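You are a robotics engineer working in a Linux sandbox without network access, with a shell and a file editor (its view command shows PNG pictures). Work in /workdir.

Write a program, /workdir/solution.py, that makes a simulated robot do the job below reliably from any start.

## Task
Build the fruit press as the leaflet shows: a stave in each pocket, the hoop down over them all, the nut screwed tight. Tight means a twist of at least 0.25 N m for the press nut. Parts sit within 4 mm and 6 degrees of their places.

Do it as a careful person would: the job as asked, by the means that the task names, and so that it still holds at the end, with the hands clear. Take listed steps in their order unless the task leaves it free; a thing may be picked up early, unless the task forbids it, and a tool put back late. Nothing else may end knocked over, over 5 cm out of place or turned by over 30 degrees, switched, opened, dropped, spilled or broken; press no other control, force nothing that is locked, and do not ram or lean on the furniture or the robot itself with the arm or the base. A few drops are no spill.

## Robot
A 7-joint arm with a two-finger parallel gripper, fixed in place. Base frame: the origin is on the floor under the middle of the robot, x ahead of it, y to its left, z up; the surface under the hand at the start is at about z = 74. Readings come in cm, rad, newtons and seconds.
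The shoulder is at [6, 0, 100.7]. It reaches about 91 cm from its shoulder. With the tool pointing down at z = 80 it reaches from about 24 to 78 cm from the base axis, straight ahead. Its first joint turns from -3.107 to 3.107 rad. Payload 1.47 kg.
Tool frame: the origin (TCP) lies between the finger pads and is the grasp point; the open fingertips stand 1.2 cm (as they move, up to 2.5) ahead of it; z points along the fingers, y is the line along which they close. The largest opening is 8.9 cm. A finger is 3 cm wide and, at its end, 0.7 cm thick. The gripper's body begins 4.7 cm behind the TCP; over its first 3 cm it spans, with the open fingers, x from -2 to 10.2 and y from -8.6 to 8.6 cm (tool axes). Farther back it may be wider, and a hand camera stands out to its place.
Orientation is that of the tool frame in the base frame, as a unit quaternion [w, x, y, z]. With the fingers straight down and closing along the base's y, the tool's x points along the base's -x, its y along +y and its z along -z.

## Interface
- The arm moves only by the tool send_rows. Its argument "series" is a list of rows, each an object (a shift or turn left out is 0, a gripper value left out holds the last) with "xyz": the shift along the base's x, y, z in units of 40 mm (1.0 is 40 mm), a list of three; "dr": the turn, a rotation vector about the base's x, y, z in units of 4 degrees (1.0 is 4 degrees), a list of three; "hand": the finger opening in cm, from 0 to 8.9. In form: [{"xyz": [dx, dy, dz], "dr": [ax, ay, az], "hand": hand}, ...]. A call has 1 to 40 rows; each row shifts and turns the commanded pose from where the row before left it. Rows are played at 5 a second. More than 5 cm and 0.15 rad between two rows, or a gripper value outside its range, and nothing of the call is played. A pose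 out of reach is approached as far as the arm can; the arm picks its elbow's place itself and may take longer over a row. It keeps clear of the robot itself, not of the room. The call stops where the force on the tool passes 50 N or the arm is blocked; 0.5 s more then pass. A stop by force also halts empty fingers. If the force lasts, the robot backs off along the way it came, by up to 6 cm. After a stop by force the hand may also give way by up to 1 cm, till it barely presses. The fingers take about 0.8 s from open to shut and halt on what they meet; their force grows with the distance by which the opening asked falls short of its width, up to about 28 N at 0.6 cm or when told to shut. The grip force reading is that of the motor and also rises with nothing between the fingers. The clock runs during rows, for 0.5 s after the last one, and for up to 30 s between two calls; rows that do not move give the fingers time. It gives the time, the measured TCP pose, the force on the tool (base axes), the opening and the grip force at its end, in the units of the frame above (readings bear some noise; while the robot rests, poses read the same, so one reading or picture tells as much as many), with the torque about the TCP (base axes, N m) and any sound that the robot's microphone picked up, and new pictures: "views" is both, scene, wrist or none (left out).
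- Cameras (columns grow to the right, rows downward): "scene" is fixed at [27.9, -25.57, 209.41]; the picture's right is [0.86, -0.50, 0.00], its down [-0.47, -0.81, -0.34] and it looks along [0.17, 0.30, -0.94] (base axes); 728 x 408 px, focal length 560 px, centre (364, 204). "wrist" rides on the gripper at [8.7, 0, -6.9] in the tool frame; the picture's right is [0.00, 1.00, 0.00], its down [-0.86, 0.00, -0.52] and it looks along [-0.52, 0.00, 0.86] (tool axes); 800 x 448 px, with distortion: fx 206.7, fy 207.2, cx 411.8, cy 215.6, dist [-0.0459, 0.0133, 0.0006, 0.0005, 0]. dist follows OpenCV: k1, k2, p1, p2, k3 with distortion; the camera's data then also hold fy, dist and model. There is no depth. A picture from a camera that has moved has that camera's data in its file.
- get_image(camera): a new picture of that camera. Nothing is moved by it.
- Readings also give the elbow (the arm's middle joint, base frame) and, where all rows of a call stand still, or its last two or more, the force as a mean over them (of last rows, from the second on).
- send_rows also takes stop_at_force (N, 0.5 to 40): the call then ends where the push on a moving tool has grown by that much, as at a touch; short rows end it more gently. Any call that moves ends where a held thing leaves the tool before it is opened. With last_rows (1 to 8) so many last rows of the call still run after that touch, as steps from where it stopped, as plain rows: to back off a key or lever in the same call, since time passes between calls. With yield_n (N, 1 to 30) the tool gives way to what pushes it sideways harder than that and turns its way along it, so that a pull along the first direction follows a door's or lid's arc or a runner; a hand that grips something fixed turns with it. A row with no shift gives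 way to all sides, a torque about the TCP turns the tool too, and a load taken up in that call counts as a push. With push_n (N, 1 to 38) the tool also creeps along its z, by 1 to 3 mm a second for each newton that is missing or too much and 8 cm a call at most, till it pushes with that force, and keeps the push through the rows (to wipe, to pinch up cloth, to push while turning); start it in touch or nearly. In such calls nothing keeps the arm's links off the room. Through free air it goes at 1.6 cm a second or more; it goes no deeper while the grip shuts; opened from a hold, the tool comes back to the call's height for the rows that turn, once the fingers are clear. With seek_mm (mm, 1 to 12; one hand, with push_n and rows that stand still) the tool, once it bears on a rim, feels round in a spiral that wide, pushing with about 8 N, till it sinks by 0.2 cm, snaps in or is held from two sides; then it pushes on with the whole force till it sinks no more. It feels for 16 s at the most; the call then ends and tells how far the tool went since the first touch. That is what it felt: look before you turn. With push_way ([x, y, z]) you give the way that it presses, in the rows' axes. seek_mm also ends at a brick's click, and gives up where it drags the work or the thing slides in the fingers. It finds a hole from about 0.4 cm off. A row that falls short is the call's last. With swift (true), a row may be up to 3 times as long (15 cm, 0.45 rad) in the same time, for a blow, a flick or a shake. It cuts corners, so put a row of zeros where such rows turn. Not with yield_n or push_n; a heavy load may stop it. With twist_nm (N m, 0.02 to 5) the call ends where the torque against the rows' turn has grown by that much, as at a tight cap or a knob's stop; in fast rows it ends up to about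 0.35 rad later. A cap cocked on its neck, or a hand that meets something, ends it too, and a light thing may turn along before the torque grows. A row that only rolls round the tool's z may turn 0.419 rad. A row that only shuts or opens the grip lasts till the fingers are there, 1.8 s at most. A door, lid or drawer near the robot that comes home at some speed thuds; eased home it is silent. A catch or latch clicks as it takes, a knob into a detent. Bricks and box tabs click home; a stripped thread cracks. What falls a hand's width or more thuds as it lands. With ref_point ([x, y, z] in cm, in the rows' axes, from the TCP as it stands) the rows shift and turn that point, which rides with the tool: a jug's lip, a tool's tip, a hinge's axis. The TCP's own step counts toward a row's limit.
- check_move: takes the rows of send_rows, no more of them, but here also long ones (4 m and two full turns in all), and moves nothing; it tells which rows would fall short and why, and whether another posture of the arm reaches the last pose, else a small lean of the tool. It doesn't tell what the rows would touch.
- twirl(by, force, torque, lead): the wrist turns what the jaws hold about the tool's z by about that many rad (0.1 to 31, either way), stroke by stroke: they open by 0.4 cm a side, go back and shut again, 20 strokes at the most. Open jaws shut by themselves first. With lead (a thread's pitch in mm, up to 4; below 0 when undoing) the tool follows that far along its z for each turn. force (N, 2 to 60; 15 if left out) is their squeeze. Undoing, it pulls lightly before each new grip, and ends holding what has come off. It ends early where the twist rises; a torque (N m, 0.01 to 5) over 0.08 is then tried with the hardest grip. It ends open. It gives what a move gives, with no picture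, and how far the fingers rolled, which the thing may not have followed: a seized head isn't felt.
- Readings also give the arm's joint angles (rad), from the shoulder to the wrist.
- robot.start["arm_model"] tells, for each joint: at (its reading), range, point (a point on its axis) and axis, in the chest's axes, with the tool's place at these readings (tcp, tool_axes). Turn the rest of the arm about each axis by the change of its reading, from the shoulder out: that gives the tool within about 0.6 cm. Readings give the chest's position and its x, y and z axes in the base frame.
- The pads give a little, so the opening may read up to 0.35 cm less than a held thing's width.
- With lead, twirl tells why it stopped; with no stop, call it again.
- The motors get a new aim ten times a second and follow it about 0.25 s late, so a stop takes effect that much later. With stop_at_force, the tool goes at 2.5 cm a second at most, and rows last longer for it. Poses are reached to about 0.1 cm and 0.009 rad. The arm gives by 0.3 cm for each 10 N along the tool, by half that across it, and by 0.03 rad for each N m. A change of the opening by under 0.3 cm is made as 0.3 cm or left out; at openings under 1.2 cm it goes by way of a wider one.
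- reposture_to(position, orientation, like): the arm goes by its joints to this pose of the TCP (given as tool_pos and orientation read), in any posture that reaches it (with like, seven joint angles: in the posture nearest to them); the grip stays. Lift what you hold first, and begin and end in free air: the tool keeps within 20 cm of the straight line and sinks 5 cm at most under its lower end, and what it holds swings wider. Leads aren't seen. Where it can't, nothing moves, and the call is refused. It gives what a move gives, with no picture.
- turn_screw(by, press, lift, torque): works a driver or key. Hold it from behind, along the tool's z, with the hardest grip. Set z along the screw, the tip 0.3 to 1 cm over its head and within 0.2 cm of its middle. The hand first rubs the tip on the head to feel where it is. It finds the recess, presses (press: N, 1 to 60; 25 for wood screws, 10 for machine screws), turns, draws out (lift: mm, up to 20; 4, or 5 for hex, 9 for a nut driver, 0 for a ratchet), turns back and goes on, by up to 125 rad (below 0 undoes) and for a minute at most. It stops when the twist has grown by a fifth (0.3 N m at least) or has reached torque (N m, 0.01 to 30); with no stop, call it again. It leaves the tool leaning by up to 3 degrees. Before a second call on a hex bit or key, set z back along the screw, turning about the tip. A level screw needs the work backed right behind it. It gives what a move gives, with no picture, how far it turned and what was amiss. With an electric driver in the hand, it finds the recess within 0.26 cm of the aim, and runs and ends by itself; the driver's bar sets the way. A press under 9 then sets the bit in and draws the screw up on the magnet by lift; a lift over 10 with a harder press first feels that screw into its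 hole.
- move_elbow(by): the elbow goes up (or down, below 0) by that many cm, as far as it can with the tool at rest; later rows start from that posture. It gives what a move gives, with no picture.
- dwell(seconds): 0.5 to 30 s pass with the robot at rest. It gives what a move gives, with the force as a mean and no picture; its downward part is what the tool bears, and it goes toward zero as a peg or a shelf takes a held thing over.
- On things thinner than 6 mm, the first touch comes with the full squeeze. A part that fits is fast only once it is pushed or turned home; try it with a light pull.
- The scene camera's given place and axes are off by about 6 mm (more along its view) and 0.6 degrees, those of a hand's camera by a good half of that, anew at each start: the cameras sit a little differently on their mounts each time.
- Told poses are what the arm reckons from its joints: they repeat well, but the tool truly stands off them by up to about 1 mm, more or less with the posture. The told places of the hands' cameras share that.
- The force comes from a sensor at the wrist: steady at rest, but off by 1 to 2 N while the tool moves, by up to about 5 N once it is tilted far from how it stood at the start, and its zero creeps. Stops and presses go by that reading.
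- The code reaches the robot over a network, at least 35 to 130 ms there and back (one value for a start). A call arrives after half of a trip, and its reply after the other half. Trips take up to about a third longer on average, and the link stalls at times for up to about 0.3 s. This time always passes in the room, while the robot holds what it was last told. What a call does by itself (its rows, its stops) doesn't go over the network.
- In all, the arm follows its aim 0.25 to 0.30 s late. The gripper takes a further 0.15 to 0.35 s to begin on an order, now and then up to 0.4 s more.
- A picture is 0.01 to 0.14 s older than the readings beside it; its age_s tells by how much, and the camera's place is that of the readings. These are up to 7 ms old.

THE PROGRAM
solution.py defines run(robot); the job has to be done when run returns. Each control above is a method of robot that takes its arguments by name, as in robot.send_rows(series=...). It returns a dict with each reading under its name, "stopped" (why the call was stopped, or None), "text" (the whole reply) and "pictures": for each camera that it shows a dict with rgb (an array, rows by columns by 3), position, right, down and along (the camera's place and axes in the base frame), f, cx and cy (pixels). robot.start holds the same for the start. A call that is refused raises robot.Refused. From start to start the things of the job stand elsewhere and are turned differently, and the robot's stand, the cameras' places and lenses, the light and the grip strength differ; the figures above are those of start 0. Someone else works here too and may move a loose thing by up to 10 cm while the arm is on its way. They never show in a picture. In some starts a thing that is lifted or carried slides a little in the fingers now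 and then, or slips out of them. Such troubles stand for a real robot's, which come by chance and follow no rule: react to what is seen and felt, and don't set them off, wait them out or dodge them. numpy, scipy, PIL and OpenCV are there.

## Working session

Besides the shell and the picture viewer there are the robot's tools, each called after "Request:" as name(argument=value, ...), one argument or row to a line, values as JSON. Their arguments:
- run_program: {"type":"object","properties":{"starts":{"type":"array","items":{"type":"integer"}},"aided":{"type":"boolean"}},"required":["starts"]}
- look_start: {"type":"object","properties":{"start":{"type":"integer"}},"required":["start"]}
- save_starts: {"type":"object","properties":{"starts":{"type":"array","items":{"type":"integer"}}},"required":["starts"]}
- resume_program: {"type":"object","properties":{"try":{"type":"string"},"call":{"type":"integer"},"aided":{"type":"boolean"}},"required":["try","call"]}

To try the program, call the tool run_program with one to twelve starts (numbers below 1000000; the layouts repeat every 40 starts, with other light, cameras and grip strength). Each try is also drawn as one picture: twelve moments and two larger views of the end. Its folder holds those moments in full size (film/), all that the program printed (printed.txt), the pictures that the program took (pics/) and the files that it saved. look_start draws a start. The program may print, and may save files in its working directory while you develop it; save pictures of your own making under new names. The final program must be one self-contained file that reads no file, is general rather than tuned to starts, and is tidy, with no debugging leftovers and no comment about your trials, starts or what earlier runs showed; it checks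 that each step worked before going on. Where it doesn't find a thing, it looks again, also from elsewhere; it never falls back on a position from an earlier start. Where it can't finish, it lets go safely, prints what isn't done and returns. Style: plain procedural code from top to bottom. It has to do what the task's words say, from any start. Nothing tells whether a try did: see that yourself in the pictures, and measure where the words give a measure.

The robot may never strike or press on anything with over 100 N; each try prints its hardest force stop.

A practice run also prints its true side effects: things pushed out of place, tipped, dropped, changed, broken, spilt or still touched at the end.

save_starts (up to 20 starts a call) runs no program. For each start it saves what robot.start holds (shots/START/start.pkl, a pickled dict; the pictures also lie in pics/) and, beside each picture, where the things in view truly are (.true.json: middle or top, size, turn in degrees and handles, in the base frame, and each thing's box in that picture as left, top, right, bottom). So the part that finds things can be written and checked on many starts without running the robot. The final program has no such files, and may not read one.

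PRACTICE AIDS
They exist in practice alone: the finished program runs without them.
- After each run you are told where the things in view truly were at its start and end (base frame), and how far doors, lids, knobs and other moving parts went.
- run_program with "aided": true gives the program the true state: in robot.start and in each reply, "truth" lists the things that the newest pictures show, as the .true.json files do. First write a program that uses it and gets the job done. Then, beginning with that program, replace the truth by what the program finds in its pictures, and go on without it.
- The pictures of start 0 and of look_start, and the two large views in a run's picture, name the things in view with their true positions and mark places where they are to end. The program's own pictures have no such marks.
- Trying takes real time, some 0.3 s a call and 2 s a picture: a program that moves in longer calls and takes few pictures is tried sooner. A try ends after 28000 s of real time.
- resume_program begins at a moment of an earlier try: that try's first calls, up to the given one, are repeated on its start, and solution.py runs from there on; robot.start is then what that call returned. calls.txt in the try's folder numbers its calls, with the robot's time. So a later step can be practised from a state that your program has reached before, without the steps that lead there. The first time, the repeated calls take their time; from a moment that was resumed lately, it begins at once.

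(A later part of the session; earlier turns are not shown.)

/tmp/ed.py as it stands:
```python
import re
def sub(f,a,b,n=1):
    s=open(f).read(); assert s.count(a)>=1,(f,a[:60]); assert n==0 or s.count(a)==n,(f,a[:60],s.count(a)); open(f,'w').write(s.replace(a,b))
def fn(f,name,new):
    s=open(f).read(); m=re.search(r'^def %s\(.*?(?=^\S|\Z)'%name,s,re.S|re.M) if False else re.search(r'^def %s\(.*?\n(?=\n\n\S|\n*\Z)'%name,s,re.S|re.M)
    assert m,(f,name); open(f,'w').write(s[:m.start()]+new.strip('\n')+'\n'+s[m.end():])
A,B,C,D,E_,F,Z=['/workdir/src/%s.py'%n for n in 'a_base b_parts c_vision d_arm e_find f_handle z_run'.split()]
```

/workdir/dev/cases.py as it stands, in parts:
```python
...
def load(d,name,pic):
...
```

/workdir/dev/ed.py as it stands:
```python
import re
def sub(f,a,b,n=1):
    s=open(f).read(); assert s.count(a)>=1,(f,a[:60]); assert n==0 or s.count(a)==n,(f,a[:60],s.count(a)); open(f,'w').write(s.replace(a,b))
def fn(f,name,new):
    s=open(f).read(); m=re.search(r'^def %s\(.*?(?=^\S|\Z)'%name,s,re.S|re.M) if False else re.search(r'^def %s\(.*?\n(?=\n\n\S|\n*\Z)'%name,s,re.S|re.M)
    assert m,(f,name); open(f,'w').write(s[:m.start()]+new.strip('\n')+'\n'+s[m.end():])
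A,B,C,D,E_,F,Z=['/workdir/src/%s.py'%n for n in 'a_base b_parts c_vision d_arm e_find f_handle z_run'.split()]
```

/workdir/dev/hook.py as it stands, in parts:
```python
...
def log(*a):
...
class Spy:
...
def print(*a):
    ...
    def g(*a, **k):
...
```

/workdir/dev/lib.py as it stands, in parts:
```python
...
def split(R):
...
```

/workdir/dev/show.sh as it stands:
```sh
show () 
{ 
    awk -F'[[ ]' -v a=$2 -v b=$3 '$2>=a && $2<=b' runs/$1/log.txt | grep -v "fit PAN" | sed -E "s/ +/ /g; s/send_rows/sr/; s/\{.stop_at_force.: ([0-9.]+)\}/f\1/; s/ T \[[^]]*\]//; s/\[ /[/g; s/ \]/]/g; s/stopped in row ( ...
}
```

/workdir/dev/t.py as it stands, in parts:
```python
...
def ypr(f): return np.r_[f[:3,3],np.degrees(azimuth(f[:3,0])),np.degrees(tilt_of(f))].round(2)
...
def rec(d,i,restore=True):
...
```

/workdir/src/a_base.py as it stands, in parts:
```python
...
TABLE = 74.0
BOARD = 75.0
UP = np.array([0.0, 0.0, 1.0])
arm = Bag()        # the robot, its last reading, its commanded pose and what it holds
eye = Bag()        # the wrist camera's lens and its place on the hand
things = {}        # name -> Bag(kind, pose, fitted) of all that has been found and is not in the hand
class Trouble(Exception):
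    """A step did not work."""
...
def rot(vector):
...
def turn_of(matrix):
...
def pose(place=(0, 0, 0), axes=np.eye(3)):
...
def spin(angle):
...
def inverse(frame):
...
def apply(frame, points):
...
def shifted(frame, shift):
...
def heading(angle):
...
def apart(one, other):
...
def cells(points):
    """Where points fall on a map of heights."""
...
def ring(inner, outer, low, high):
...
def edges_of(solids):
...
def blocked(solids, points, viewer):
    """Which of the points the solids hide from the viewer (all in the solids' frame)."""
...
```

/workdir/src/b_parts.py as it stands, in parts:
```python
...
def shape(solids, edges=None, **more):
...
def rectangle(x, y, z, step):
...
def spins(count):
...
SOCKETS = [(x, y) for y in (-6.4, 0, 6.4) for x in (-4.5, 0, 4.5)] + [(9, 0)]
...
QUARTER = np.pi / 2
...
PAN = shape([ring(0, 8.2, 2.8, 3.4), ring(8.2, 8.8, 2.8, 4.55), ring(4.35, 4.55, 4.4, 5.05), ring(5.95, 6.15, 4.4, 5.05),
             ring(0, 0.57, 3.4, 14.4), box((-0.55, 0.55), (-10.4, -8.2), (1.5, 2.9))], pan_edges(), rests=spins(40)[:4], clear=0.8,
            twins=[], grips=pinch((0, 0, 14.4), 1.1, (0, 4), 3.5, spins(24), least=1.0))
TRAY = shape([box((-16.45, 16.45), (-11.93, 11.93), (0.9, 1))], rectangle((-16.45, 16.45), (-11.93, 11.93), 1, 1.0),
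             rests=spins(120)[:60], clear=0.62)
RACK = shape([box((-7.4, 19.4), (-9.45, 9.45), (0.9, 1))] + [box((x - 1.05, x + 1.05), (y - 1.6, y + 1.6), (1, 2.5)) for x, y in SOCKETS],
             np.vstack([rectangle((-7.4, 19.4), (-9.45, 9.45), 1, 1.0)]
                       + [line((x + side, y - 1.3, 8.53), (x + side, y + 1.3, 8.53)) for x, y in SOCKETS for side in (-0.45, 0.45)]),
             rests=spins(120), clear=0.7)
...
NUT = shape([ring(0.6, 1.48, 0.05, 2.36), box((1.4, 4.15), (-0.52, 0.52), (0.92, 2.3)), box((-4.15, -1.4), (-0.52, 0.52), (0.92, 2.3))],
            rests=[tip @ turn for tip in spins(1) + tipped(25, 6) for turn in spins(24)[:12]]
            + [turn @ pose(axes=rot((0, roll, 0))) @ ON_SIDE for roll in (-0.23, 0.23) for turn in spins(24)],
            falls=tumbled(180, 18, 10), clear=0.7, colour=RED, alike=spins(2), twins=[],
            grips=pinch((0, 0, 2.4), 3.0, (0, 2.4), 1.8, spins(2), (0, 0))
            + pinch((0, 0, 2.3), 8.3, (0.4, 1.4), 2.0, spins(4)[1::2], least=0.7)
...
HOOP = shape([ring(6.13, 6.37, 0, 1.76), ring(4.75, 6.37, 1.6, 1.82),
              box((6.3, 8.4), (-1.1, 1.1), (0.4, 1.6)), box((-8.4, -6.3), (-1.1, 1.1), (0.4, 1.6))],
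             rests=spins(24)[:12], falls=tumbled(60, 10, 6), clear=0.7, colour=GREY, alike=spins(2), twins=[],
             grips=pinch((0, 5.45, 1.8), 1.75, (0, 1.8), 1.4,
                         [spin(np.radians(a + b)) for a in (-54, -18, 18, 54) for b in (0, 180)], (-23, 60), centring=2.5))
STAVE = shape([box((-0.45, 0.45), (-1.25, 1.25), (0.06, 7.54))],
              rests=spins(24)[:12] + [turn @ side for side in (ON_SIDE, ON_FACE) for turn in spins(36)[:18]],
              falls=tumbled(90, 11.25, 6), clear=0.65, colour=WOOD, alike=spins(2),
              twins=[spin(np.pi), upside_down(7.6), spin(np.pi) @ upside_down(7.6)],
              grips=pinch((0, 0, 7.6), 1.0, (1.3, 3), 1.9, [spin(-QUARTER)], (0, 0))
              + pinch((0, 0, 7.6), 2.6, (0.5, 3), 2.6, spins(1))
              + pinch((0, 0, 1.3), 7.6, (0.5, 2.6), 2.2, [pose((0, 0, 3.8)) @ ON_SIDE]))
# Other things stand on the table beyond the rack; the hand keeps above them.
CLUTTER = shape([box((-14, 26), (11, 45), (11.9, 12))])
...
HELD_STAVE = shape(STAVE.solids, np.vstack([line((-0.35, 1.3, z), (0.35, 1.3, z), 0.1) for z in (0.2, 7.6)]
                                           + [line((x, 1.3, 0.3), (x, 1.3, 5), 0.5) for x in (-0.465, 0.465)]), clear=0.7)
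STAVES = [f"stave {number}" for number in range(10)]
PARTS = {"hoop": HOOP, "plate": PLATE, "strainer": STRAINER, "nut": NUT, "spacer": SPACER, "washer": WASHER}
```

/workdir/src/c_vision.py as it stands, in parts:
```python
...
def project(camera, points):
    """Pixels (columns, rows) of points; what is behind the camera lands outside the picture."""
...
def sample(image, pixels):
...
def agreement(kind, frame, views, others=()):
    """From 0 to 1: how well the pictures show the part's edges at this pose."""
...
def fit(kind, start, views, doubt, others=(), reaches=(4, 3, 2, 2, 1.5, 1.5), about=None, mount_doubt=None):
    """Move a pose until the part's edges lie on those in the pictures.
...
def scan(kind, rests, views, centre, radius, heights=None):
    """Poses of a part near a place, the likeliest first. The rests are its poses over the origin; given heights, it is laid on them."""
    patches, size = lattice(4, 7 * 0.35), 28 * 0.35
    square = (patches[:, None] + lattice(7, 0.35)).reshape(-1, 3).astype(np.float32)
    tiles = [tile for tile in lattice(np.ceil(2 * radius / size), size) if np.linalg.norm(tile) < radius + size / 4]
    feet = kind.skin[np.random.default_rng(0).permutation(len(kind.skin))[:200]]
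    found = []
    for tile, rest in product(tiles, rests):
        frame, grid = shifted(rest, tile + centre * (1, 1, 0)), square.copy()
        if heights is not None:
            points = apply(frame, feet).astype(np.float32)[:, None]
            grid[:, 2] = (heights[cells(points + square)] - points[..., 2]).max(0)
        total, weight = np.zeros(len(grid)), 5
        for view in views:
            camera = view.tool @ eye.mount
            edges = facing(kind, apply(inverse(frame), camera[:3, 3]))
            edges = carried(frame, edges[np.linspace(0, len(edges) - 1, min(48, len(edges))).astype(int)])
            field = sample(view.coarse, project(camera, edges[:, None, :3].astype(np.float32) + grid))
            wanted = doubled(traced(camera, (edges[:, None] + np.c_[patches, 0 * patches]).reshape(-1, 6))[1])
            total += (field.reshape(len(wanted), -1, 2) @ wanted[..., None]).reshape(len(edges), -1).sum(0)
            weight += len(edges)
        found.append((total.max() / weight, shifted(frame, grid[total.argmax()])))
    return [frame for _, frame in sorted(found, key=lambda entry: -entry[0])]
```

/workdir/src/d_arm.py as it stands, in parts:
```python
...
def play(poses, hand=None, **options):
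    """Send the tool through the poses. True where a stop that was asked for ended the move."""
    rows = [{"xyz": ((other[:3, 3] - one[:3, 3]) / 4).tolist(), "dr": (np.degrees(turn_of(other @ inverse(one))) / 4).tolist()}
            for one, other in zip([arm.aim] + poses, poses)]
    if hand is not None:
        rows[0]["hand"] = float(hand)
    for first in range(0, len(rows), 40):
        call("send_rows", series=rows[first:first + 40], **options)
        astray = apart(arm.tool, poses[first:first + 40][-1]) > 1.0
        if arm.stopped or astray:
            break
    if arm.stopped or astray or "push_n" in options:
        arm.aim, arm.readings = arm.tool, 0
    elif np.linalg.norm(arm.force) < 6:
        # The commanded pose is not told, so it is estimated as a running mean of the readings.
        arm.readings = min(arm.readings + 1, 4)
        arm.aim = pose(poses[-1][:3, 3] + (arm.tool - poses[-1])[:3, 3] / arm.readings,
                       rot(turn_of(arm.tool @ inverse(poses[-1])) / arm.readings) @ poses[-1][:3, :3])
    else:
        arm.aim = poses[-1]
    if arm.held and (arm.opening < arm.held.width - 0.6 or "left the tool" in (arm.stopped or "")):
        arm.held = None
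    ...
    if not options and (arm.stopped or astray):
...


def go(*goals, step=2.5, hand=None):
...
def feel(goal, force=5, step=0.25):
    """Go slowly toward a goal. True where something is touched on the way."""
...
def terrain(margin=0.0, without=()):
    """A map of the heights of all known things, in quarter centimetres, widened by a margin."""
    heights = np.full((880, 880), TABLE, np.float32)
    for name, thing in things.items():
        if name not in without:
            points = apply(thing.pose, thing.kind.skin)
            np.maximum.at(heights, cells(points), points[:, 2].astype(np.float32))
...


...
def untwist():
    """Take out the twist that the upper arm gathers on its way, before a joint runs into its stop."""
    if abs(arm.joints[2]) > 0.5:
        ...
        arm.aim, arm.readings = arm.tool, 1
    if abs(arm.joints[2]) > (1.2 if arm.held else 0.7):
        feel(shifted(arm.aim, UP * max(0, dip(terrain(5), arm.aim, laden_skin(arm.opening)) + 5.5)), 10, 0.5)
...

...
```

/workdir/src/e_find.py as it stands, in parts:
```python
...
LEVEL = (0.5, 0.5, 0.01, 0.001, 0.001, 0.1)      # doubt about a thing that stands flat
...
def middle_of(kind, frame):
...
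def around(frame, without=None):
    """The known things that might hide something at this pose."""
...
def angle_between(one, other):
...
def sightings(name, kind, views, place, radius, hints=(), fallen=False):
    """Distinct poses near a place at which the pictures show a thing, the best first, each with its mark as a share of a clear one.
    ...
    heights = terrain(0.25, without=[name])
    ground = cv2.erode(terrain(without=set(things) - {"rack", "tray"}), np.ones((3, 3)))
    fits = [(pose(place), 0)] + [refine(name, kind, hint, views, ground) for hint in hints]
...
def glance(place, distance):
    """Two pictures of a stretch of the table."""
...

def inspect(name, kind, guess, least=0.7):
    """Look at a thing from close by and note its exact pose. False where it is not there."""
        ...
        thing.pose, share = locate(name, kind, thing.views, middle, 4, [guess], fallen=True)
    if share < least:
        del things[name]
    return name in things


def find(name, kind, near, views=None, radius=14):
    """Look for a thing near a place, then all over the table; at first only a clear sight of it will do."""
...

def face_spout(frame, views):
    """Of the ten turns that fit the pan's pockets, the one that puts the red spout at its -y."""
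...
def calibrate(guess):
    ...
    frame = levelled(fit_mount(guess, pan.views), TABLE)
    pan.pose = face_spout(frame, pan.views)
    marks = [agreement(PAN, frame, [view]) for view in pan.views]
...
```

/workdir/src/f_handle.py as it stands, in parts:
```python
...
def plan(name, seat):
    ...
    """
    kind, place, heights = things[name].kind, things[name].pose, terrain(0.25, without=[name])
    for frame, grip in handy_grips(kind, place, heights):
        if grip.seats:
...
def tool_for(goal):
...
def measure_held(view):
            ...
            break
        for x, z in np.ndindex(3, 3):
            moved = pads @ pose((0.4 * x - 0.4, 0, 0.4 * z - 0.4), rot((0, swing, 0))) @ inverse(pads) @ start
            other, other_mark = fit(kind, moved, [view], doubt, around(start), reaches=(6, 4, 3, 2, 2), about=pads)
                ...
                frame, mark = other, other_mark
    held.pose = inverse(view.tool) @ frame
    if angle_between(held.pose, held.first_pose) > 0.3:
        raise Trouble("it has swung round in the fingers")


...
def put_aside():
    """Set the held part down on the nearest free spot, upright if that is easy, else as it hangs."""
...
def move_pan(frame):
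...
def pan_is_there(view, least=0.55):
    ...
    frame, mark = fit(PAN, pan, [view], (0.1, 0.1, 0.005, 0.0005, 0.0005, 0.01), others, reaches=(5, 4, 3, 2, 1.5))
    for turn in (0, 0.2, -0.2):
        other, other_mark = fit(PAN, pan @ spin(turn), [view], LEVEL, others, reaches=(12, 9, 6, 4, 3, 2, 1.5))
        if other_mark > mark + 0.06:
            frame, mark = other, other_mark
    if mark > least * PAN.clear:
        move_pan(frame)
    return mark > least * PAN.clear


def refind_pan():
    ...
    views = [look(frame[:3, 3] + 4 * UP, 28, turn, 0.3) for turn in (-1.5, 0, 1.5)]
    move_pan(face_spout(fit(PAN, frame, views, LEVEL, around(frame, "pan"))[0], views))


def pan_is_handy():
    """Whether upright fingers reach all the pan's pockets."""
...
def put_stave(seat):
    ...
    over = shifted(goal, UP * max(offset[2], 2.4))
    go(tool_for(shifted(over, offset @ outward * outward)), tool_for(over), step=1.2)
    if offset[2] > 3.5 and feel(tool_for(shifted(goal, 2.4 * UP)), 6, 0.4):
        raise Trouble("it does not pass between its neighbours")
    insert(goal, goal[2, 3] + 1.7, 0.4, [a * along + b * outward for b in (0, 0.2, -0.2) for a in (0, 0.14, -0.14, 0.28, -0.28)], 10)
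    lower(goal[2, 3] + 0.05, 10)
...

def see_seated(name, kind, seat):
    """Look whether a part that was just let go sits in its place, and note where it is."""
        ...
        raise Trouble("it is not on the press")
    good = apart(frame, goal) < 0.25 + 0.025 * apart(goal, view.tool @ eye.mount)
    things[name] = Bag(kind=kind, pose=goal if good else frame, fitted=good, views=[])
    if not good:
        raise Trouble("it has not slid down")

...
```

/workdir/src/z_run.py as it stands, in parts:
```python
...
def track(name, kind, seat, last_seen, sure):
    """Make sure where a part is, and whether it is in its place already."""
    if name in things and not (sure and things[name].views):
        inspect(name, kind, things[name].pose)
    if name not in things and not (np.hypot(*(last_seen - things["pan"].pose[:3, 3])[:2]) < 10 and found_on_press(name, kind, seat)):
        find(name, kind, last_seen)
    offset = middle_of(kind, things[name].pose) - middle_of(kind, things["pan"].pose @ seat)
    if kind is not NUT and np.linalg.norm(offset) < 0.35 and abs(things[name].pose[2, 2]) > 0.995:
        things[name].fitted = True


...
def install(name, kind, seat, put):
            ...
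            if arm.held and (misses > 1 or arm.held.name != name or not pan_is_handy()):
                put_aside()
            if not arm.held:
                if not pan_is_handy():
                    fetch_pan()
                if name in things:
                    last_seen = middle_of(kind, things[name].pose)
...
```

```bash
cd /workdir; . dev/show.sh; show 023_start50 699 712 | grep -vE "STEP|fit | pic "; show 023_start50 1194 1210 | grep -vE "STEP|fit | pic "; grep -B3 "fell short" runs/023_start59/log.txt | sed -E "s/ +/ /g" | cut -c1-200; python3 -c "
import pickle,glob
s=pickle.load(open(sorted(glob.glob('shots/*/start.pkl'))[0],'rb')); print(s['arm_model']['range'])"
```

```text
[699 2022s] sr 3 [29.85, 30.93, 85.59] F [-1.0, -1.5, -1.0] w 8.89 J [1.2 -0.2 -0.3 2.6 -0.1 0.6 0.1] 
[700 2025s] sr 8 [26.51, 27.45, 83.68] F [-1.2, -1.6, -0.7] w 4.16 J [1.2 -0.3 -0.3 2.9 -0.3 0.3 0.3] 
[702 2027s] sr 4 [27.22, 28.17, 79.78] F [-1.1, -1.7, -0.8] w 4.16 J [1.2 -0.1 -0.3 2.9 -0.3 0.1 0.3] 
[703 2029s] sr 11 f6 [27.74, 28.78, 76.93] F [-0.7, -1.6, -0.8] w 4.11 J [1.2 0. -0.3 2.8 -0.3 0. 0.3] 
[704 2031s] sr 3 [27.73, 28.77, 76.93] F [-0.8, -1.8, -1.2] w 4.11 J [1.2 0. -0.3 2.8 -0.3 0. 0.3] 
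[705 2032s] sr 1 [27.73, 28.77, 76.93] F [-1.3, -1.6, -0.8] w 2.6 J [1.2 0. -0.3 2.8 -0.3 0. 0.3] 
[706 2034s] sr 6 [27.76, 28.76, 79.06] F [-1.1, -1.7, -1.2] w 2.6 J [1.2 -0.1 -0.3 2.8 -0.3 0.1 0.3] 
[707 2037s] sr 12 [31.14, 37.04, 79.21] F [-4.2, -1.3, 12.2] w 2.64 J [1.2 0.2 -0.2 2.6 -0. 0.2 0.2] 
[708 2038s] sr 3 [31.19, 37.09, 79.13] F [-5.9, -7.4, 25.7] w 2.68 J [1.2 0.2 -0.2 2.6 0.1 0.2 0.1] 
[708 2038s] PRINT stave 3: the arm fell short
[709 2041s] sr 9 [33.59, 39.8, 79.21] F [-1.4, -1.5, -1.0] w 2.68 J [1.2 0.2 -0.2 2.4 0.1 0.2 0.1] 
[709 2041s] PRINT stave 3: the arm fell short
[710 2043s] sr 9 [36.72, 41.7, 80.73] F [-1.2, -1.4, -0.9] w 2.68 J [1.2 0.3 -0.2 2.3 0.1 0.3 0.1] 
[711 2044s] sr 3 [36.77, 41.87, 80.01] F [-1.3, -1.5, -1.0] w 2.68 J [1.2 0.3 -0.2 2.3 0.1 0.3 0.] 
[712 2050s] sr 36 f3 [36.73, 41.82, 77.76] F [-1.3, -1.7, 0.0] w 2.64 J [1.1 0.4 -0.2 2.3 0.1 0.2 0.] STOP25
[1194 3042s] sr 2 [37.85, 15.33, 84.55] F [-1.6, -0.6, -1.6] w 8.89 J [0.4 -0.2 0. 2.7 0. 0.6 -0.] 
[1195 3047s] sr 22 [38.78, 8.88, 80.49] F [-1.5, -0.7, -1.7] w 8.89 J [0.8 0.3 -1. 2.5 1.2 1.3 -2.8] 
[1197 3049s] sr 4 [38.52, 12.11, 78.09] F [-1.3, -0.8, -1.9] w 8.89 J [0.8 0.4 -0.9 2.5 1.3 1.3 -2.8] 
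[1198 3052s] sr 12 f6 [38.45, 14.55, 76.23] F [-1.1, -0.9, -1.6] w 8.89 J [0.8 0.4 -0.8 2.5 1.4 1.3 -2.8] 
[1199 3053s] sr 3 [38.45, 14.54, 76.24] F [-1.2, -0.9, -1.5] w 8.89 J [0.8 0.4 -0.8 2.5 1.4 1.3 -2.8] 
[1200 3054s] sr 3 [38.45, 14.54, 76.24] F [-1.0, -0.9, -1.6] w 8.89 J [0.8 0.4 -0.8 2.5 1.4 1.3 -2.8] 
[1201 3055s] sr 3 [38.33, 14.52, 76.24] F [-1.4, -0.8, -1.6] w 8.89 J [0.8 0.4 -0.8 2.5 1.4 1.3 -2.8] 
[1202 3057s] sr 1 [38.33, 14.51, 76.25] F [-1.2, -0.9, -1.7] w 7.59 J [0.8 0.4 -0.8 2.5 1.4 1.3 -2.8] 
[1203 3059s] sr 6 [38.33, 14.5, 78.39] F [-1.1, -1.0, -1.9] w 7.59 J [0.8 0.3 -0.9 2.6 1.4 1.2 -2.8] 
[1204 3060s] move_elbow 0 {'by': 10} [38.34, 14.51, 78.39] F [-1.3, -1.0, -2.0] w 7.59 J [0.7 0.3 -0.7 2.6 1.3 1.1 -2.8] 
[1205 3067s] sr 33 [27.29, 27.84, 78.1] F [-1.6, -1.1, -2.0] w 7.59 J [-1.1 -0.6 2.6 2.2 2.4 -0.6 -0.8] 
[1205 3067s] PRINT stave 6: the arm fell short
[1206 3069s] move_elbow 0 {'by': 10} [27.28, 27.85, 78.1] F [-1.4, -0.9, -1.7] w 7.59 J [-1.3 -0.6 2.7 2.3 2.3 -0.7 -0.7] 
[1207 3073s] sr 19 f10 [27.3, 27.83, 87.13] F [-1.1, -0.6, -1.8] w 7.59 J [-1.2 -0.4 2.6 2.3 2.4 -0.9 -1.] 
[1208 3078s] sr 19 [30.68, 47.14, 81.9] F [-1.4, -1.1, -1.8] w 7.59 J [-1.4 -0.4 2.7 2.5 0.7 -0.4 -0.2] 
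[1209 3079s] sr 3 [30.69, 47.03, 81.03] F [-1.4, -1.1, -1.9] w 7.59 J [-1.4 -0.4 2.8 2.5 0.6 -0.4 -0.2] 
[1210 3084s] sr 35 f3 [30.76, 47.07, 79.49] F [-0.6, -0.9, -1.1] w 7.59 J [-1.5 -0.5 2.7 2.5 0.5 -0.5 -0.] STOP19
[444 972s] STEP see_nut 
[445 974s] send_rows 1 [57.18, 35.87, 90.01] F [-0.5, 0.5, 0.6] T [-0.11, -0.1, 0.01] w 4.31 J [ 0.5 0.6 0.2 1.4 -0.1 1.1 1.8] 
[446 976s] send_rows 4 [57.48, 34.16, 93.26] F [-0.4, 0.6, 0.5] T [-0.12, -0.08, 0.02] w 4.31 J [ 0.5 0.5 0.1 1.4 -0.1 1.2 1.8] 
[446 976s] PRINT nut: the arm fell short
[[-3.05433, 3.05433], [-2.02458, 2.05949], [-3.05433, 3.05433], [-0.05236, 3.15905], [-3.05433, 3.05433], [-1.65806, 3.10669], [-3.05433, 3.05433]]
```

```bash
cd /workdir; . dev/show.sh; awk -F'[[ ]' '$2>=396 && $2<=462' runs/023_start59/log.txt | sed -E "s/ +/ /g; s/send_rows/sr/; s/ T \[[^]]*\]//; s/ J \[[^]]*\]//" | cut -c1-135 | awk 'NR<14 || NR>42'
```

```text
[396 873s] sr 10 {'stop_at_force': 5} [57.52, 35.08, 91.58] F [0.0, 0.4, 1.1] w 3.01 stopped in row 7: the force on the tool changed by
[397 874s] sr 5 [57.61, 35.01, 91.83] F [-0.4, 0.5, -1.1] w 3.01 
[398 876s] sr 10 {'stop_at_force': 5} [57.62, 35.03, 91.56] F [-0.1, 0.4, 1.1] w 3.01 stopped in row 7: the force on the tool changed b
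[399 878s] sr 5 [57.5, 35.1, 91.9] F [0.0, 0.6, -1.1] w 3.01 
[400 879s] sr 3 [57.56, 35.16, 91.83] F [-0.1, 0.4, -1.1] w 3.01 
[401 882s] sr 10 {'stop_at_force': 5} [57.56, 35.25, 91.33] F [-0.5, 1.2, -0.7] w 3.01 stopped in row 8: the force on the tool changed 
[402 883s] sr 5 [57.38, 35.1, 91.9] F [-0.2, 0.4, -1.1] w 3.01 
[403 886s] sr 10 {'stop_at_force': 5} [57.43, 35.26, 91.32] F [0.4, 2.7, 0.1] w 3.01 stopped in row 9: the force on the tool changed by
[404 887s] sr 5 [57.26, 34.91, 91.86] F [-0.4, 0.5, -1.0] w 3.01 
[405 888s] sr 3 [57.35, 35.0, 91.84] F [-0.4, 0.6, -1.1] w 3.01 
[406 890s] sr 10 {'stop_at_force': 5} [57.4, 35.04, 91.52] F [-0.3, 0.3, 0.9] w 3.01 stopped in row 7: the force on the tool changed by
[407 892s] sr 5 [57.37, 34.88, 91.86] F [-0.2, 0.4, -1.1] w 3.01 
[408 894s] sr 10 {'stop_at_force': 5} [57.4, 34.89, 91.53] F [0.1, 0.0, 0.8] w 3.01 stopped in row 7: the force on the tool changed by 
[431 940s] sr 3 [57.48, 35.06, 90.11] F [-0.4, 0.6, 0.6] w 4.25 
[432 941s] sr 3 [57.49, 35.08, 90.24] F [-0.6, 0.6, 0.5] w 4.25 
[433 942s] sr 1 [57.6, 35.14, 90.23] F [2.9, 3.1, 0.5] w 3.01 
[434 948s] sr 23 {'push_n': 5, 'twist_nm': 0.2} [57.21, 35.82, 90.14] F [0.9, 9.0, 4.5] w 3.01 
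[434 948s] STEP see_nut 
[435 949s] sr 1 [57.21, 35.83, 90.13] F [-0.5, 0.4, 0.2] w 4.31 
[436 951s] sr 4 [57.54, 34.3, 93.36] F [-0.5, 0.5, 0.4] w 4.31 
[437 951s] pic 64
[437 951s] fit NUT 1 [ 57.46 35.08 87.75 -61.22 0. ] -> [ 57.49 35.08 87.61 -62.32 0.16] 0.4
[437 951s] STEP regrip 
[438 958s] sr 34 [57.58, 34.62, 93.7] F [-0.5, 0.5, 0.5] w 4.31 
[439 961s] sr 10 {'stop_at_force': 6} [57.57, 34.79, 90.02] F [-0.7, 0.6, 0.8] w 4.31 
[440 962s] sr 3 [57.52, 34.88, 90.15] F [-0.4, 0.4, 0.7] w 4.31 
[441 964s] sr 3 [57.52, 34.87, 90.14] F [-0.5, 0.6, 0.6] w 4.31 
[442 965s] sr 3 [57.51, 35.01, 90.14] F [-0.4, 0.6, 0.6] w 4.31 
[443 966s] sr 1 [57.62, 35.06, 90.11] F [2.6, 2.9, 0.4] w 3.01 
[444 972s] sr 23 {'push_n': 5, 'twist_nm': 0.2} [57.19, 35.77, 90.04] F [3.3, 11.6, 4.7] w 3.01 
[444 972s] STEP see_nut 
[445 974s] sr 1 [57.18, 35.87, 90.01] F [-0.5, 0.5, 0.6] w 4.31 
[446 976s] sr 4 [57.48, 34.16, 93.26] F [-0.4, 0.6, 0.5] w 4.31 
[446 976s] PRINT nut: the arm fell short
[446 976s] STEP see_nut 
[447 976s] sr 1 [57.47, 34.16, 93.24] F [-0.4, 0.8, 0.5] w 4.31 
[448 978s] sr 3 [57.46, 35.08, 93.79] F [-0.5, 0.4, 0.4] w 4.31 
[449 978s] pic 65
[449 978s] fit NUT 1 [ 57.46 35.08 87.75 -61.22 0. ] -> [ 57.49 35.09 88.1 -62.5 0.14] 0.59
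[449 978s] STEP regrip 
[450 985s] sr 34 [57.47, 35.11, 93.83] F [-0.5, 0.7, 0.6] w 4.31 
[451 988s] sr 11 {'stop_at_force': 6} [57.53, 35.1, 90.21] F [-0.5, 0.6, 0.8] w 4.31 
[452 989s] sr 3 [57.52, 35.11, 90.24] F [-0.6, 0.7, 0.7] w 4.31 
[453 991s] sr 3 [57.53, 35.1, 90.23] F [-0.6, 0.5, 0.7] w 4.31 
[454 992s] sr 3 [57.36, 35.08, 90.23] F [-0.7, 0.5, 0.6] w 4.31 
[455 993s] sr 1 [57.55, 35.17, 90.28] F [3.3, 3.1, 0.4] w 3.01 
[456 999s] sr 23 {'push_n': 5, 'twist_nm': 0.2} [57.23, 35.72, 90.18] F [3.2, 11.3, 4.3] w 3.01 
[456 999s] STEP see_nut 
[457 1001s] sr 1 [57.23, 35.74, 90.18] F [-0.9, 0.4, 0.4] w 4.25 
[458 1002s] sr 4 [57.49, 34.22, 93.31] F [-0.7, 0.5, 0.5] w 4.25 
[459 1002s] pic 66
[459 1002s] fit NUT 1 [ 57.46 35.08 87.75 -61.22 0. ] -> [ 57.46 35.11 87.96 -62.28 0.41] 0.61
[459 1002s] STEP regrip 
[460 1010s] sr 34 [57.52, 34.61, 93.7] F [-0.6, 0.4, 0.6] w 4.25 
[461 1012s] sr 10 {'stop_at_force': 6} [57.52, 34.77, 90.0] F [-0.5, 0.6, 1.0] w 4.25 
[462 1014s] sr 3 [57.51, 34.82, 90.08] F [-0.4, 0.6, 0.6] w 4.25 
```

```bash
cd /workdir; . dev/show.sh; awk -F'[[ ]' '$2>=384 && $2<=395 || $2>=409 && $2<=430' runs/023_start59/log.txt | sed -E "s/ +/ /g; s/send_rows/sr/; s/ T \[[^]]*\]//; s/ J \[[^]]*\]//" | cut -c1-135; echo; for r in runs/023_*; do echo $r $(grep "twist_nm" $r/log.txt | sed -E 's/.* F \[([^,]*), ([^,]*), .*/\1 \2/' | awk '{printf "%.0f ", sqrt($1*$1+$2*$2)}'); done
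```

```text
[384 848s] pic 60
[384 848s] fit NUT 1 [ 73.84 -7.95 75. 118.18 0. ] -> [ 73.78 -7.91 75. 118.37 0.01] 0.74
[385 850s] sr 4 [73.76, -7.83, 81.03] F [-0.2, 0.4, 0.9] w 4.65 
[386 852s] sr 11 {'stop_at_force': 6} [73.78, -7.9, 78.01] F [-0.2, 0.5, 0.9] w 4.65 
[387 854s] sr 3 [73.77, -7.9, 78.03] F [-0.3, 0.4, 1.0] w 4.65 
[388 856s] sr 1 [73.78, -7.9, 78.03] F [-0.4, 0.1, 0.9] w 3.01 
[389 857s] sr 4 [73.75, -7.87, 79.29] F [-0.3, 0.4, -1.0] w 3.01 
[389 857s] STEP hover 
[390 865s] sr 38 [57.43, 35.66, 92.46] F [-0.1, 0.2, -1.1] w 3.01 
[391 865s] pic 61
[391 865s] fit PAN 1 [ 57.41 35.48 74. -113.44 0. ] -> [ 57.42 35.53 74. -113.45 0. ] 0.78
[391 865s] fit PAN 1 [ 57.41 35.48 74. -113.44 0. ] -> [ 57.43 35.14 74. -111.28 0. ] 0.85
[391 865s] fit PAN 1 [ 57.41 35.48 74. -101.98 0. ] -> [ 57.43 35.14 74. -101.18 0. ] 0.84
[391 865s] fit PAN 1 [ 57.41 35.48 74. -124.9 0. ] -> [ 57.42 35.15 74. -125.06 0.01] 0.84
[391 865s] fit NUT 1 [ 57.43 35.67 89.43 -59.33 0.05] -> [ 57.39 35.88 89.58 -59.31 1.94] 0.65
[391 865s] STEP insert 
[392 867s] sr 5 [57.45, 35.17, 91.84] F [-0.1, 0.6, -1.0] w 3.01 
[393 868s] sr 3 [57.52, 35.09, 91.91] F [-0.1, 0.5, -1.1] w 3.01 
[394 870s] sr 3 [57.54, 35.11, 91.84] F [-0.2, 0.5, -1.0] w 3.01 
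[395 871s] sr 3 [57.48, 35.09, 91.94] F [-0.3, 0.2, -0.7] w 3.01 
[409 896s] sr 5 [57.55, 34.86, 91.81] F [-0.2, 0.7, -0.9] w 3.01 
[410 897s] sr 3 [57.5, 34.88, 91.95] F [-0.2, 0.4, -1.1] w 3.01 
[411 898s] sr 3 [57.5, 34.88, 91.95] F [-0.4, 0.4, -1.1] w 3.01 
[412 900s] sr 3 [57.59, 34.92, 91.94] F [-0.2, 0.5, -1.2] w 3.01 
[413 901s] sr 10 {'stop_at_force': 5} [57.6, 34.95, 91.49] F [-0.2, 0.5, 0.9] w 3.01 stopped in row 7: the force on the tool changed by
[414 903s] sr 5 [57.71, 34.91, 91.91] F [-0.5, 0.3, -1.2] w 3.01 
[415 904s] sr 3 [57.82, 35.11, 91.81] F [-0.4, 0.3, -1.0] w 3.01 
[416 906s] sr 3 [57.8, 35.08, 91.86] F [-0.3, 0.5, -1.0] w 3.01 
[417 908s] sr 10 {'stop_at_force': 5} [57.78, 35.03, 91.41] F [-0.2, 0.7, -0.8] w 3.01 stopped in row 8: the force on the tool changed 
[418 909s] sr 5 [57.74, 35.21, 91.91] F [-0.5, 0.3, -1.0] w 3.01 
[419 912s] sr 10 {'stop_at_force': 5} [57.68, 35.32, 91.29] F [-1.5, 1.4, -0.4] w 3.01 stopped in row 9: the force on the tool changed 
[420 914s] sr 5 [57.61, 35.19, 91.9] F [-0.4, 0.4, -1.1] w 3.01 
[421 915s] sr 3 [57.64, 35.32, 91.83] F [-0.5, 0.3, -1.2] w 3.01 
[422 916s] sr 3 [57.55, 35.26, 91.87] F [-0.2, 0.4, -1.2] w 3.01 
[423 919s] sr 10 {'stop_at_force': 5} [57.51, 35.41, 90.92] F [-0.7, 0.7, -0.8] w 3.01 stopped in row 10: the force on the tool changed
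[424 919s] pic 62
[424 919s] fit PAN 1 [ 57.43 35.14 74. -111.28 0. ] -> [ 57.46 35.08 74. -111.22 0. ] 0.81
[424 919s] fit PAN 1 [ 57.43 35.14 74. -111.28 0. ] -> [ 57.49 35.07 74. -115.77 0. ] 0.82
[424 919s] fit PAN 1 [ 57.43 35.14 74. -99.82 0. ] -> [ 57.5 35.06 74. -100.54 0. ] 0.82
[424 919s] fit PAN 1 [ 57.43 35.14 74. -122.73 0. ] -> [ 57.5 35.07 74. -117.82 0. ] 0.84
[425 924s] sr 24 {'push_n': 5, 'twist_nm': 0.2} [57.33, 35.53, 90.85] F [-2.1, -1.7, 3.1] w 3.01 
[425 924s] STEP see_nut 
[426 927s] sr 1 [57.33, 35.53, 90.85] F [-0.3, 0.3, 0.7] w 4.25 
[427 928s] sr 4 [57.59, 35.22, 93.64] F [-0.5, 0.4, 0.5] w 4.25 
[428 928s] pic 63
[428 928s] fit NUT 1 [ 57.46 35.08 87.75 -61.22 0. ] -> [ 57.51 35.12 87.49 -60.02 0.18] 0.36
[428 928s] STEP regrip 
[429 936s] sr 35 [57.57, 35.23, 93.65] F [-0.4, 0.7, 0.4] w 4.25 
[430 938s] sr 10 {'stop_at_force': 6} [57.53, 35.14, 90.1] F [-0.4, 0.6, 0.6] w 4.25 

runs/023_start41 8 3 5 4 6 5 5 6 7 7 7 7 1
runs/023_start45 4 4 2 7 3 5 5 6 3 3 5 3 2
runs/023_start47 1 6 3 6 3 8 4 6 4 7 3 6 2
runs/023_start50 5 5 4 5 4 5 5 7 3 4 6 4 0
runs/023_start51 5 3 6 3 4 3 2 3 1 3 6 7 1
runs/023_start53 3 6 5 6 6 8 5 2 6 6 6 7 2
runs/023_start55 2 5 6 2 3 3 4 6 4 5 2 1 1
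runs/023_start56 6 8 3 4 5 3 3 6 4 2 2 1 0
runs/023_start57 1 3 3 2 3 5 5 4 3 3 3 3 1
runs/023_start58 2 2 4 3 4 3 3 1 2 3 1 1 0
runs/023_start59 3 9 12 12 10 10 10 12 12 9 11 9 1 7 2 1
runs/023_start60 4 5 4 4 6 7 6 5 2 6 1 2 2
```

```bash
cd /workdir; cp -r src /tmp/src_023; cat > /tmp/e.py <<'E'
exec(open('/workdir/dev/ed.py').read())
# parts
sub(B,'''# Other things stand on the table''','''# The rack as it looks whatever staves have left it, and the hoop's lugs alone, which tell its turn.
BARE_RACK = shape(RACK.solids, np.vstack([rectangle((-7.4, 19.4), (-9.45, 9.45), 1, 1.0)]
                                         + [rectangle((x - 1.05, x + 1.05), (y - 1.6, y + 1.6), 2.5, 1.0) for x, y in SOCKETS]), clear=0.65)
LUGS = shape(HOOP.solids, edges_of(HOOP.solids[2:]))
# Other things stand on the table''')
# scan
sub(C,'permutation(len(kind.skin))[:200]]','permutation(len(kind.skin))[:90]]')
sub(C,'grid[:, 2] = (heights[cells(points + square)] - points[..., 2]).max(0)','grid[:, 2] = np.partition(heights[cells(points + square)] - points[..., 2], -4, axis=0)[-4]')
# play
sub(D,'''        astray = apart(arm.tool, poses[first:first + 40][-1]) > 1.0
        if arm.stopped or astray:
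            break
    if arm.stopped or astray or "push_n" in options:
        arm.aim, arm.readings = arm.tool, 0
    elif np.linalg.norm(arm.force) < 6:
        # The commanded pose is not told, so it is estimated as a running mean of the readings.
        arm.readings = min(arm.readings + 1, 4)
        arm.aim = pose(poses[-1][:3, 3] + (arm.tool - poses[-1])[:3, 3] / arm.readings,
                       rot(turn_of(arm.tool @ inverse(poses[-1])) / arm.readings) @ poses[-1][:3, :3])
    else:
        arm.aim = poses[-1]
''','''        last = poses[first:first + 40][-1]
        astray = apart(arm.tool, last) > 1.0
        if arm.stopped or astray:
            break
    if arm.stopped or "push_n" in options:
        arm.aim, arm.readings = arm.tool, 0
    elif np.linalg.norm(arm.force) < 6:
        # The commanded pose is not told, so it is estimated as a running mean of the readings.
        arm.readings = 1 if apart(arm.tool, last) > 0.4 else min(arm.readings + 1, 4)
        arm.aim = pose(last[:3, 3] + (arm.tool - last)[:3, 3] / arm.readings,
                       rot(turn_of(arm.tool @ inverse(last)) / arm.readings) @ last[:3, :3])
    else:
        arm.aim = last
''')
sub(D,'''    """Take out the twist that the upper arm gathers on its way, before a joint runs into its stop."""''','''    """Take out the twist that the arm gathers on its way, before a joint runs into its stop."""''')
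sub(D,'''    if abs(arm.joints[2]) > (1.2 if arm.held else 0.7):''','''    if abs(arm.joints[2]) > (1.2 if arm.held else 0.7) or (abs(arm.joints[4]) > 2 and not arm.held):''')
# finding
sub(E_,'''    ground = cv2.erode(terrain(without=set(things) - {"rack", "tray"}), np.ones((3, 3)))''','''    ground = cv2.erode(np.minimum(terrain(without=set(things) - {"rack", "tray"}), BOARD), np.ones((3, 3)))''')
sub(E_,'''def inspect(name, kind, guess, least=0.7):''','''def face_lugs(frame, views):
    """The hoop's pose turned about its own axis until its lugs lie on those in the pictures."""
    others = around(frame, "hoop")
    return max((frame @ turn for turn in spins(240)[:120]), key=lambda each: agreement(LUGS, each, views, others))


def inspect(name, kind, guess, least=0.7):''')
sub(E_,'''    if share < least:
        del things[name]
    return name in things
''','''    if share < least:
        del things[name]
    elif kind is HOOP:
        thing.pose = face_lugs(thing.pose, thing.views)
    return name in things
''')
fn(E_,'face_spout','''
def lies_on(board, place, margin=0.0):
    """Whether a place is over a board, or no farther from it than the margin."""
    slab, place = board.kind.solids[0], apply(inverse(board.pose), place)
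    return ((slab.low - margin < place) & (place < slab.high + margin))[:2].all()


def follow_board(board, kind):
    """Note where a board is now. What stands on it has gone along."""
    before = board.pose
    views = glance(middle_of(kind, before), 31)
    turns = [pose(UP * TABLE, before[:3, :3]) @ spin(angle) for angle in np.arange(-0.6, 0.61, 0.05)]
    fits = [fit(kind, guess, views, LEVEL) for guess in [before] + scan(kind, turns, views, before[:3, 3], 12)[:8]]
    frame, mark = max(fits, key=lambda entry: entry[1])
    if mark > max(0.7 * kind.clear, agreement(kind, before, views) + 0.1):
        for thing in [thing for thing in things.values() if "colour" in vars(thing.kind) and not thing.fitted]:
            if lies_on(board, middle_of(thing.kind, thing.pose)):
                thing.pose = frame @ inverse(before) @ thing.pose
        board.pose = frame


def face_spout(frame, views, turns):
    """The pan's pose after that one of the turns which puts the spout, a narrow red streak outside the rim, at its -y."""
    spots = np.array([(x, y, 2.4) for x in (-0.3, 0, 0.3) for y in (-9.5, -9.8)])

    def redness(place):
        colours = [np.ones(3)]
        for view in views:
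            camera = view.tool @ eye.mount
            seen = ~blocked([ring(0, 8.9, 2.8, 4.7)], spots, apply(inverse(place), camera[:3, 3]))
            colours.append(sample(view.image, project(camera, apply(place, spots))[None])[0][seen])
        colours = np.vstack(colours)
        return np.mean(colours[:, 0] / (colours.sum(1) + 10))

    return max((frame @ turn for turn in turns),
               key=lambda place: 3 * redness(place) - redness(place @ spin(0.12)) - redness(place @ spin(-0.12)))
''')
sub(E_,'pan.pose = face_spout(frame, pan.views)','pan.pose = face_spout(frame, pan.views, spins(10))')
# handling
sub(F,'''    kind, place, heights = things[name].kind, things[name].pose, terrain(0.25, without=[name])
''','''    kind, place = things[name].kind, things[name].pose
    over_staves = kind is HOOP and apart(place, things["pan"].pose @ seat) < 0.6
    heights = terrain(0.25, without=[name] + STAVES * int(over_staves))
''')
sub(F,'''        for x, z in np.ndindex(3, 3):
            moved = pads @ pose((0.4 * x - 0.4, 0, 0.4 * z - 0.4), rot((0, swing, 0))) @ inverse(pads) @ start''','''        for x, z in product((0, -0.4, 0.4), (0, -0.4, 0.4, 0.8, 1.2)):
            moved = pads @ pose((x, 0, z), rot((0, swing, 0))) @ inverse(pads) @ start''')
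sub(F,'''    held.pose = inverse(view.tool) @ frame
    if angle_between(held.pose, held.first_pose) > 0.3:
        raise Trouble("it has swung round in the fingers")
''','''    if mark < 0.5 * kind.clear and kind is HELD_STAVE:
        raise Trouble("it does not hang in the fingers as it should")
    held.pose = inverse(view.tool) @ (face_lugs(frame, [view]) if kind is HOOP else frame)
    if np.dot(held.pose[:3, 2], held.first_pose[:3, 2]) < np.cos(0.3):
        raise Trouble("it has swung round in the fingers")
''')
sub(F,'''    for turn in (0, 0.2, -0.2):
        other, other_mark = fit(PAN, pan @ spin(turn), [view], LEVEL, others, reaches=(12, 9, 6, 4, 3, 2, 1.5))
        if other_mark > mark + 0.06:
            frame, mark = other, other_mark
    if mark > least * PAN.clear:
        move_pan(frame)
    return mark > least * PAN.clear
''','''    rival, rival_mark = fit(PAN, pan, [view], LEVEL, others, reaches=(12, 9, 6, 4, 3, 2, 1.5))
    if mark < least * PAN.clear or (rival_mark > mark + 0.1 and apart(rival, frame) > 0.6):
        return False
    move_pan(frame)
    return True
''')
sub(F,'''    move_pan(face_spout(fit(PAN, frame, views, LEVEL, around(frame, "pan"))[0], views))
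''','''    move_pan(face_spout(fit(PAN, frame, views, LEVEL, around(frame, "pan"))[0], views, spins(180)))
    move_pan(fit(PAN, things["pan"].pose, views, (*LEVEL[:5], 0.01), around(frame, "pan"), reaches=(3, 2, 1.5, 1.5))[0])
''')
sub(F,'''    go(tool_for(shifted(over, offset @ outward * outward)), tool_for(over), step=1.2)
    if offset[2] > 3.5 and feel(tool_for(shifted(goal, 2.4 * UP)), 6, 0.4):
        raise Trouble("it does not pass between its neighbours")
''','''    go(tool_for(shifted(over, offset @ outward * outward)), step=1.2)
    if feel(tool_for(over), 8, 0.5) or (offset[2] > 3.5 and feel(tool_for(shifted(goal, 2.4 * UP)), 6, 0.4)):
        raise Trouble("it does not pass between its neighbours")
''')
sub(F,'''def see_seated(name, kind, seat):''','''def sits(kind, frame, goal, within):
    """Whether a part at this pose is in its place. Only the hoop can lie there turned the wrong way."""
    square = kind is not HOOP or min(angle_between(frame, goal @ turn) for turn in kind.alike) < 0.08
    return square and abs(frame[2, 2]) > 0.995 and np.linalg.norm(middle_of(kind, frame) - middle_of(kind, goal)) < within


def see_seated(name, kind, seat):''')
sub(F,'''    good = apart(frame, goal) < 0.25 + 0.025 * apart(goal, view.tool @ eye.mount)
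''','''    frame = face_lugs(frame, [view]) if kind is HOOP else frame
    good = sits(kind, frame, goal, 0.25 + 0.025 * apart(goal, view.tool @ eye.mount))
''')
sub(F,'raise Trouble("it has not slid down")','raise Trouble("it does not sit right")')
# job
sub(Z,'''    if name in things and not (sure and things[name].views):
''','''    for board, looks in ((things["rack"], BARE_RACK), (things["tray"], TRAY)):
        if not sure and lies_on(board, last_seen, 5):
            follow_board(board, looks)
    if name in things and not (sure and things[name].views):
''')
sub(Z,'''    offset = middle_of(kind, things[name].pose) - middle_of(kind, things["pan"].pose @ seat)
    if kind is not NUT and np.linalg.norm(offset) < 0.35 and abs(things[name].pose[2, 2]) > 0.995:
        things[name].fitted = True
''','''    things[name].fitted = kind is not NUT and sits(kind, things[name].pose, things["pan"].pose @ seat, 0.35)
''')
sub(Z,'''                put_aside()
            if not arm.held:
                if not pan_is_handy():''','''                put_aside()
            if arm.held:
                refind_pan()
            else:
                if not pan_is_handy():''')
E
python3 /tmp/e.py; sed -n '/^def track/,/^def prepare/p;/^def install/,/^def fill/p' src/z_run.py
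```

```text
def track(name, kind, seat, last_seen, sure):
    """Make sure where a part is, and whether it is in its place already."""
    for board, looks in ((things["rack"], BARE_RACK), (things["tray"], TRAY)):
        if not sure and lies_on(board, last_seen, 5):
            follow_board(board, looks)
    if name in things and not (sure and things[name].views):
        inspect(name, kind, things[name].pose)
    if name not in things and not (np.hypot(*(last_seen - things["pan"].pose[:3, 3])[:2]) < 10 and found_on_press(name, kind, seat)):
        find(name, kind, last_seen)
    things[name].fitted = kind is not NUT and sits(kind, things[name].pose, things["pan"].pose @ seat, 0.35)


def prepare():
def install(name, kind, seat, put):
    """Bring one part to its seat (a pose in the pan's frame), starting over after a mishap."""
    last_seen, sure, misses, stuck = things["pan"].pose[:3, 3], True, 0, 0
    arm.failed_grips = []
    for _ in range(ATTEMPTS):
        try:
            if arm.held and (misses > 1 or arm.held.name != name or not pan_is_handy()):
                put_aside()
            if arm.held:
                refind_pan()
            else:
                if not pan_is_handy():
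                    fetch_pan()
                if name in things:
                    last_seen = middle_of(kind, things[name].pose)
                track(name, kind, seat, last_seen, sure)
                if things[name].fitted:
                    return
                choice = plan(name, seat)
                if not choice:
                    stuck += 1
                    drag(name)
                    continue
                frame, grip, goal, to_seat = choice
                place, misses = inverse(things["pan"].pose) @ goal, 0 if to_seat else 2
                take(name, frame, grip)
                if not to_seat:
                    set_down(goal)
                    continue
            put(place)
            return
        except Trouble as trouble:
            print(f"{name}: {trouble}")
            last_seen, sure, misses = arm.tool[:3, 3], False, misses + 1
            withdraw()
            if stuck > 3:
                break
    raise Trouble(f"the {name} is not in its place")


def fill_pocket(seat):
```

```bash
cd /workdir; cat > /tmp/e.py <<'E'
exec(open('/workdir/dev/ed.py').read())
fn(E_,'face_lugs','''
def face_lugs(frame, views, most):
    """The hoop's pose turned about its own axis, by at most this angle, until its lugs lie on those in the pictures."""
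    others = around(frame, "hoop")
    return max((frame @ spin(angle) for angle in np.arange(-most, most, 0.025)), key=lambda each: agreement(LUGS, each, views, others))
''')
sub(E_,'face_lugs(thing.pose, thing.views)','face_lugs(thing.pose, thing.views, QUARTER)')
sub(F,'face_lugs(frame, [view])','face_lugs(frame, [view], 0.35)',2)
sub(E_,'''        for thing in [thing for thing in things.values() if "colour" in vars(thing.kind) and not thing.fitted]:
            if lies_on(board, middle_of(thing.kind, thing.pose)):
''','''        for name, thing in things.items():
            if name in [*STAVES, *PARTS] and not thing.fitted and lies_on(board, middle_of(thing.kind, thing.pose)):
''')
E
python3 /tmp/e.py; cat > /tmp/a.py <<'E'
exec(open('/workdir/dev/t.py').read())
rng=np.random.default_rng(0)
# board following, from the survey's own glances, with a displaced belief
for d in sorted(glob.glob('runs/023*')):
    L=open(d+'/log.txt').read().split('\n'); out=d[5:]
    for name,kind in (('rack',BARE_RACK),('tray',TRAY)):
        j=[k for k,l in enumerate(L) if f'LOCATE {name} 9 ' in l][-1]
        pics=[int(x.split()[-1]) for x in L[:j] if ' pic ' in x][-2:]
        V=[rec(d,i) for i in pics]; rec(d,pics[-1]+6); b=things[name]; true=b.pose
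        a=rng.uniform(0,6.3); b.pose=shifted(true,8*heading(a))@spin(rng.uniform(-.4,.4))
        glance=lambda *a:V
        t=time.time(); follow_board(b,kind)
        out+=f' | {name} err {apart(b.pose,true):.2f} {np.degrees(angle_between(b.pose,true)):.1f} mark {agreement(kind,true,V):.2f} {time.time()-t:.0f}s'
    print(out)
# spout in calibration
for d in sorted(glob.glob('runs/02[23]*')):
    V=[rec(d,i) for i in range(1,7)]; rec(d,9); g=things['pan'].pose
    print(round(np.degrees(angle_between(face_spout(g@spin(np.pi/5*3),V,spins(10)),g))),round(np.degrees(angle_between(face_spout(g@spin(1),V[1:4],spins(180)),g)),1),end=' | ')
print()
for d,p,tr in (('runs/022_start9',117,-133),('runs/022_start9',124,-133),('runs/022_start9',109,-133),('runs/022_start2',102,33)):
    V=[rec(d,i) for i in range(p,p+3)]; rec(d,p+3); g=things['pan'].pose
    print(ypr(face_spout(g,V,spins(180))),tr)
d='runs/023_start50'; V=[rec(d,132),rec(d,133)]; t=time.time(); things.pop('stave 4',0)
r=sightings('stave 4',STAVE,V,np.array([37.,31,81]),4,fallen=True); print(ypr(r[0][0]),r[0][1],time.time()-t)
V=[rec(d,128),rec(d,129)]; rec(d,128); things.pop('stave 4',0)
r=sightings('stave 4',STAVE,[rec(d,127),rec(d,128)],np.array([17.,43,79]),4,fallen=True); print(ypr(r[0][0]),r[0][1],time.time()-t)
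E
python3 /tmp/a.py
```

```text
023_start41 | rack err 0.18 0.2 mark 0.46 1s | tray err 0.00 0.0 mark 0.70 1s
023_start45 | rack err 0.12 0.2 mark 0.50 1s | tray err 0.00 0.0 mark 0.72 1s
023_start47 | rack err 0.09 0.4 mark 0.51 1s | tray err 0.00 0.0 mark 0.74 1s
023_start50 | rack err 0.07 0.0 mark 0.50 1s | tray err 0.00 0.0 mark 0.72 1s
023_start51 | rack err 0.03 0.0 mark 0.51 1s | tray err 0.00 0.0 mark 0.81 1s
023_start53 | rack err 0.02 0.0 mark 0.50 1s | tray err 0.00 0.0 mark 0.69 1s
023_start55 | rack err 0.03 0.0 mark 0.51 1s | tray err 0.00 0.0 mark 0.81 1s
023_start56 | rack err 0.06 0.1 mark 0.47 1s | tray err 0.00 0.0 mark 0.77 1s
023_start57 | rack err 0.02 0.0 mark 0.51 2s | tray err 0.00 0.0 mark 0.77 1s
023_start58 | rack err 0.09 0.4 mark 0.53 2s | tray err 0.00 0.0 mark 0.67 1s
023_start59 | rack err 0.41 0.1 mark 0.51 1s | tray err 0.00 0.0 mark 0.69 1s
023_start60 | rack err 0.06 0.0 mark 0.50 1s | tray err 0.00 0.0 mark 0.83 1s
0 1.3 | 0 1.3 | 0 0.7 | 0 0.7 | 0 0.7 | 0 0.7 | 0 1.3 | 0 0.7 | 0 1.3 | 0 1.3 | 0 0.7 | 0 0.7 | 0 0.7 | 0 0.7 | 0 1.3 | 0 1.3 | 0 0.7 | 0 1.3 | 
[  55.2    29.77   74.   -131.86    0.01] -133
[  55.2    29.76   74.   -133.48    0.02] -133
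[  55.18   29.78   74.   -132.05    0.  ] -133
[48.75 12.64 74.   33.18  0.  ] 33
[ 38.1   30.84  75.54 149.95   4.85] 0.6189713204716017 10.062095165252686
[  16.34   42.29   75.07 -143.81    6.99] 0.7803876085541838 20.56489396095276
```

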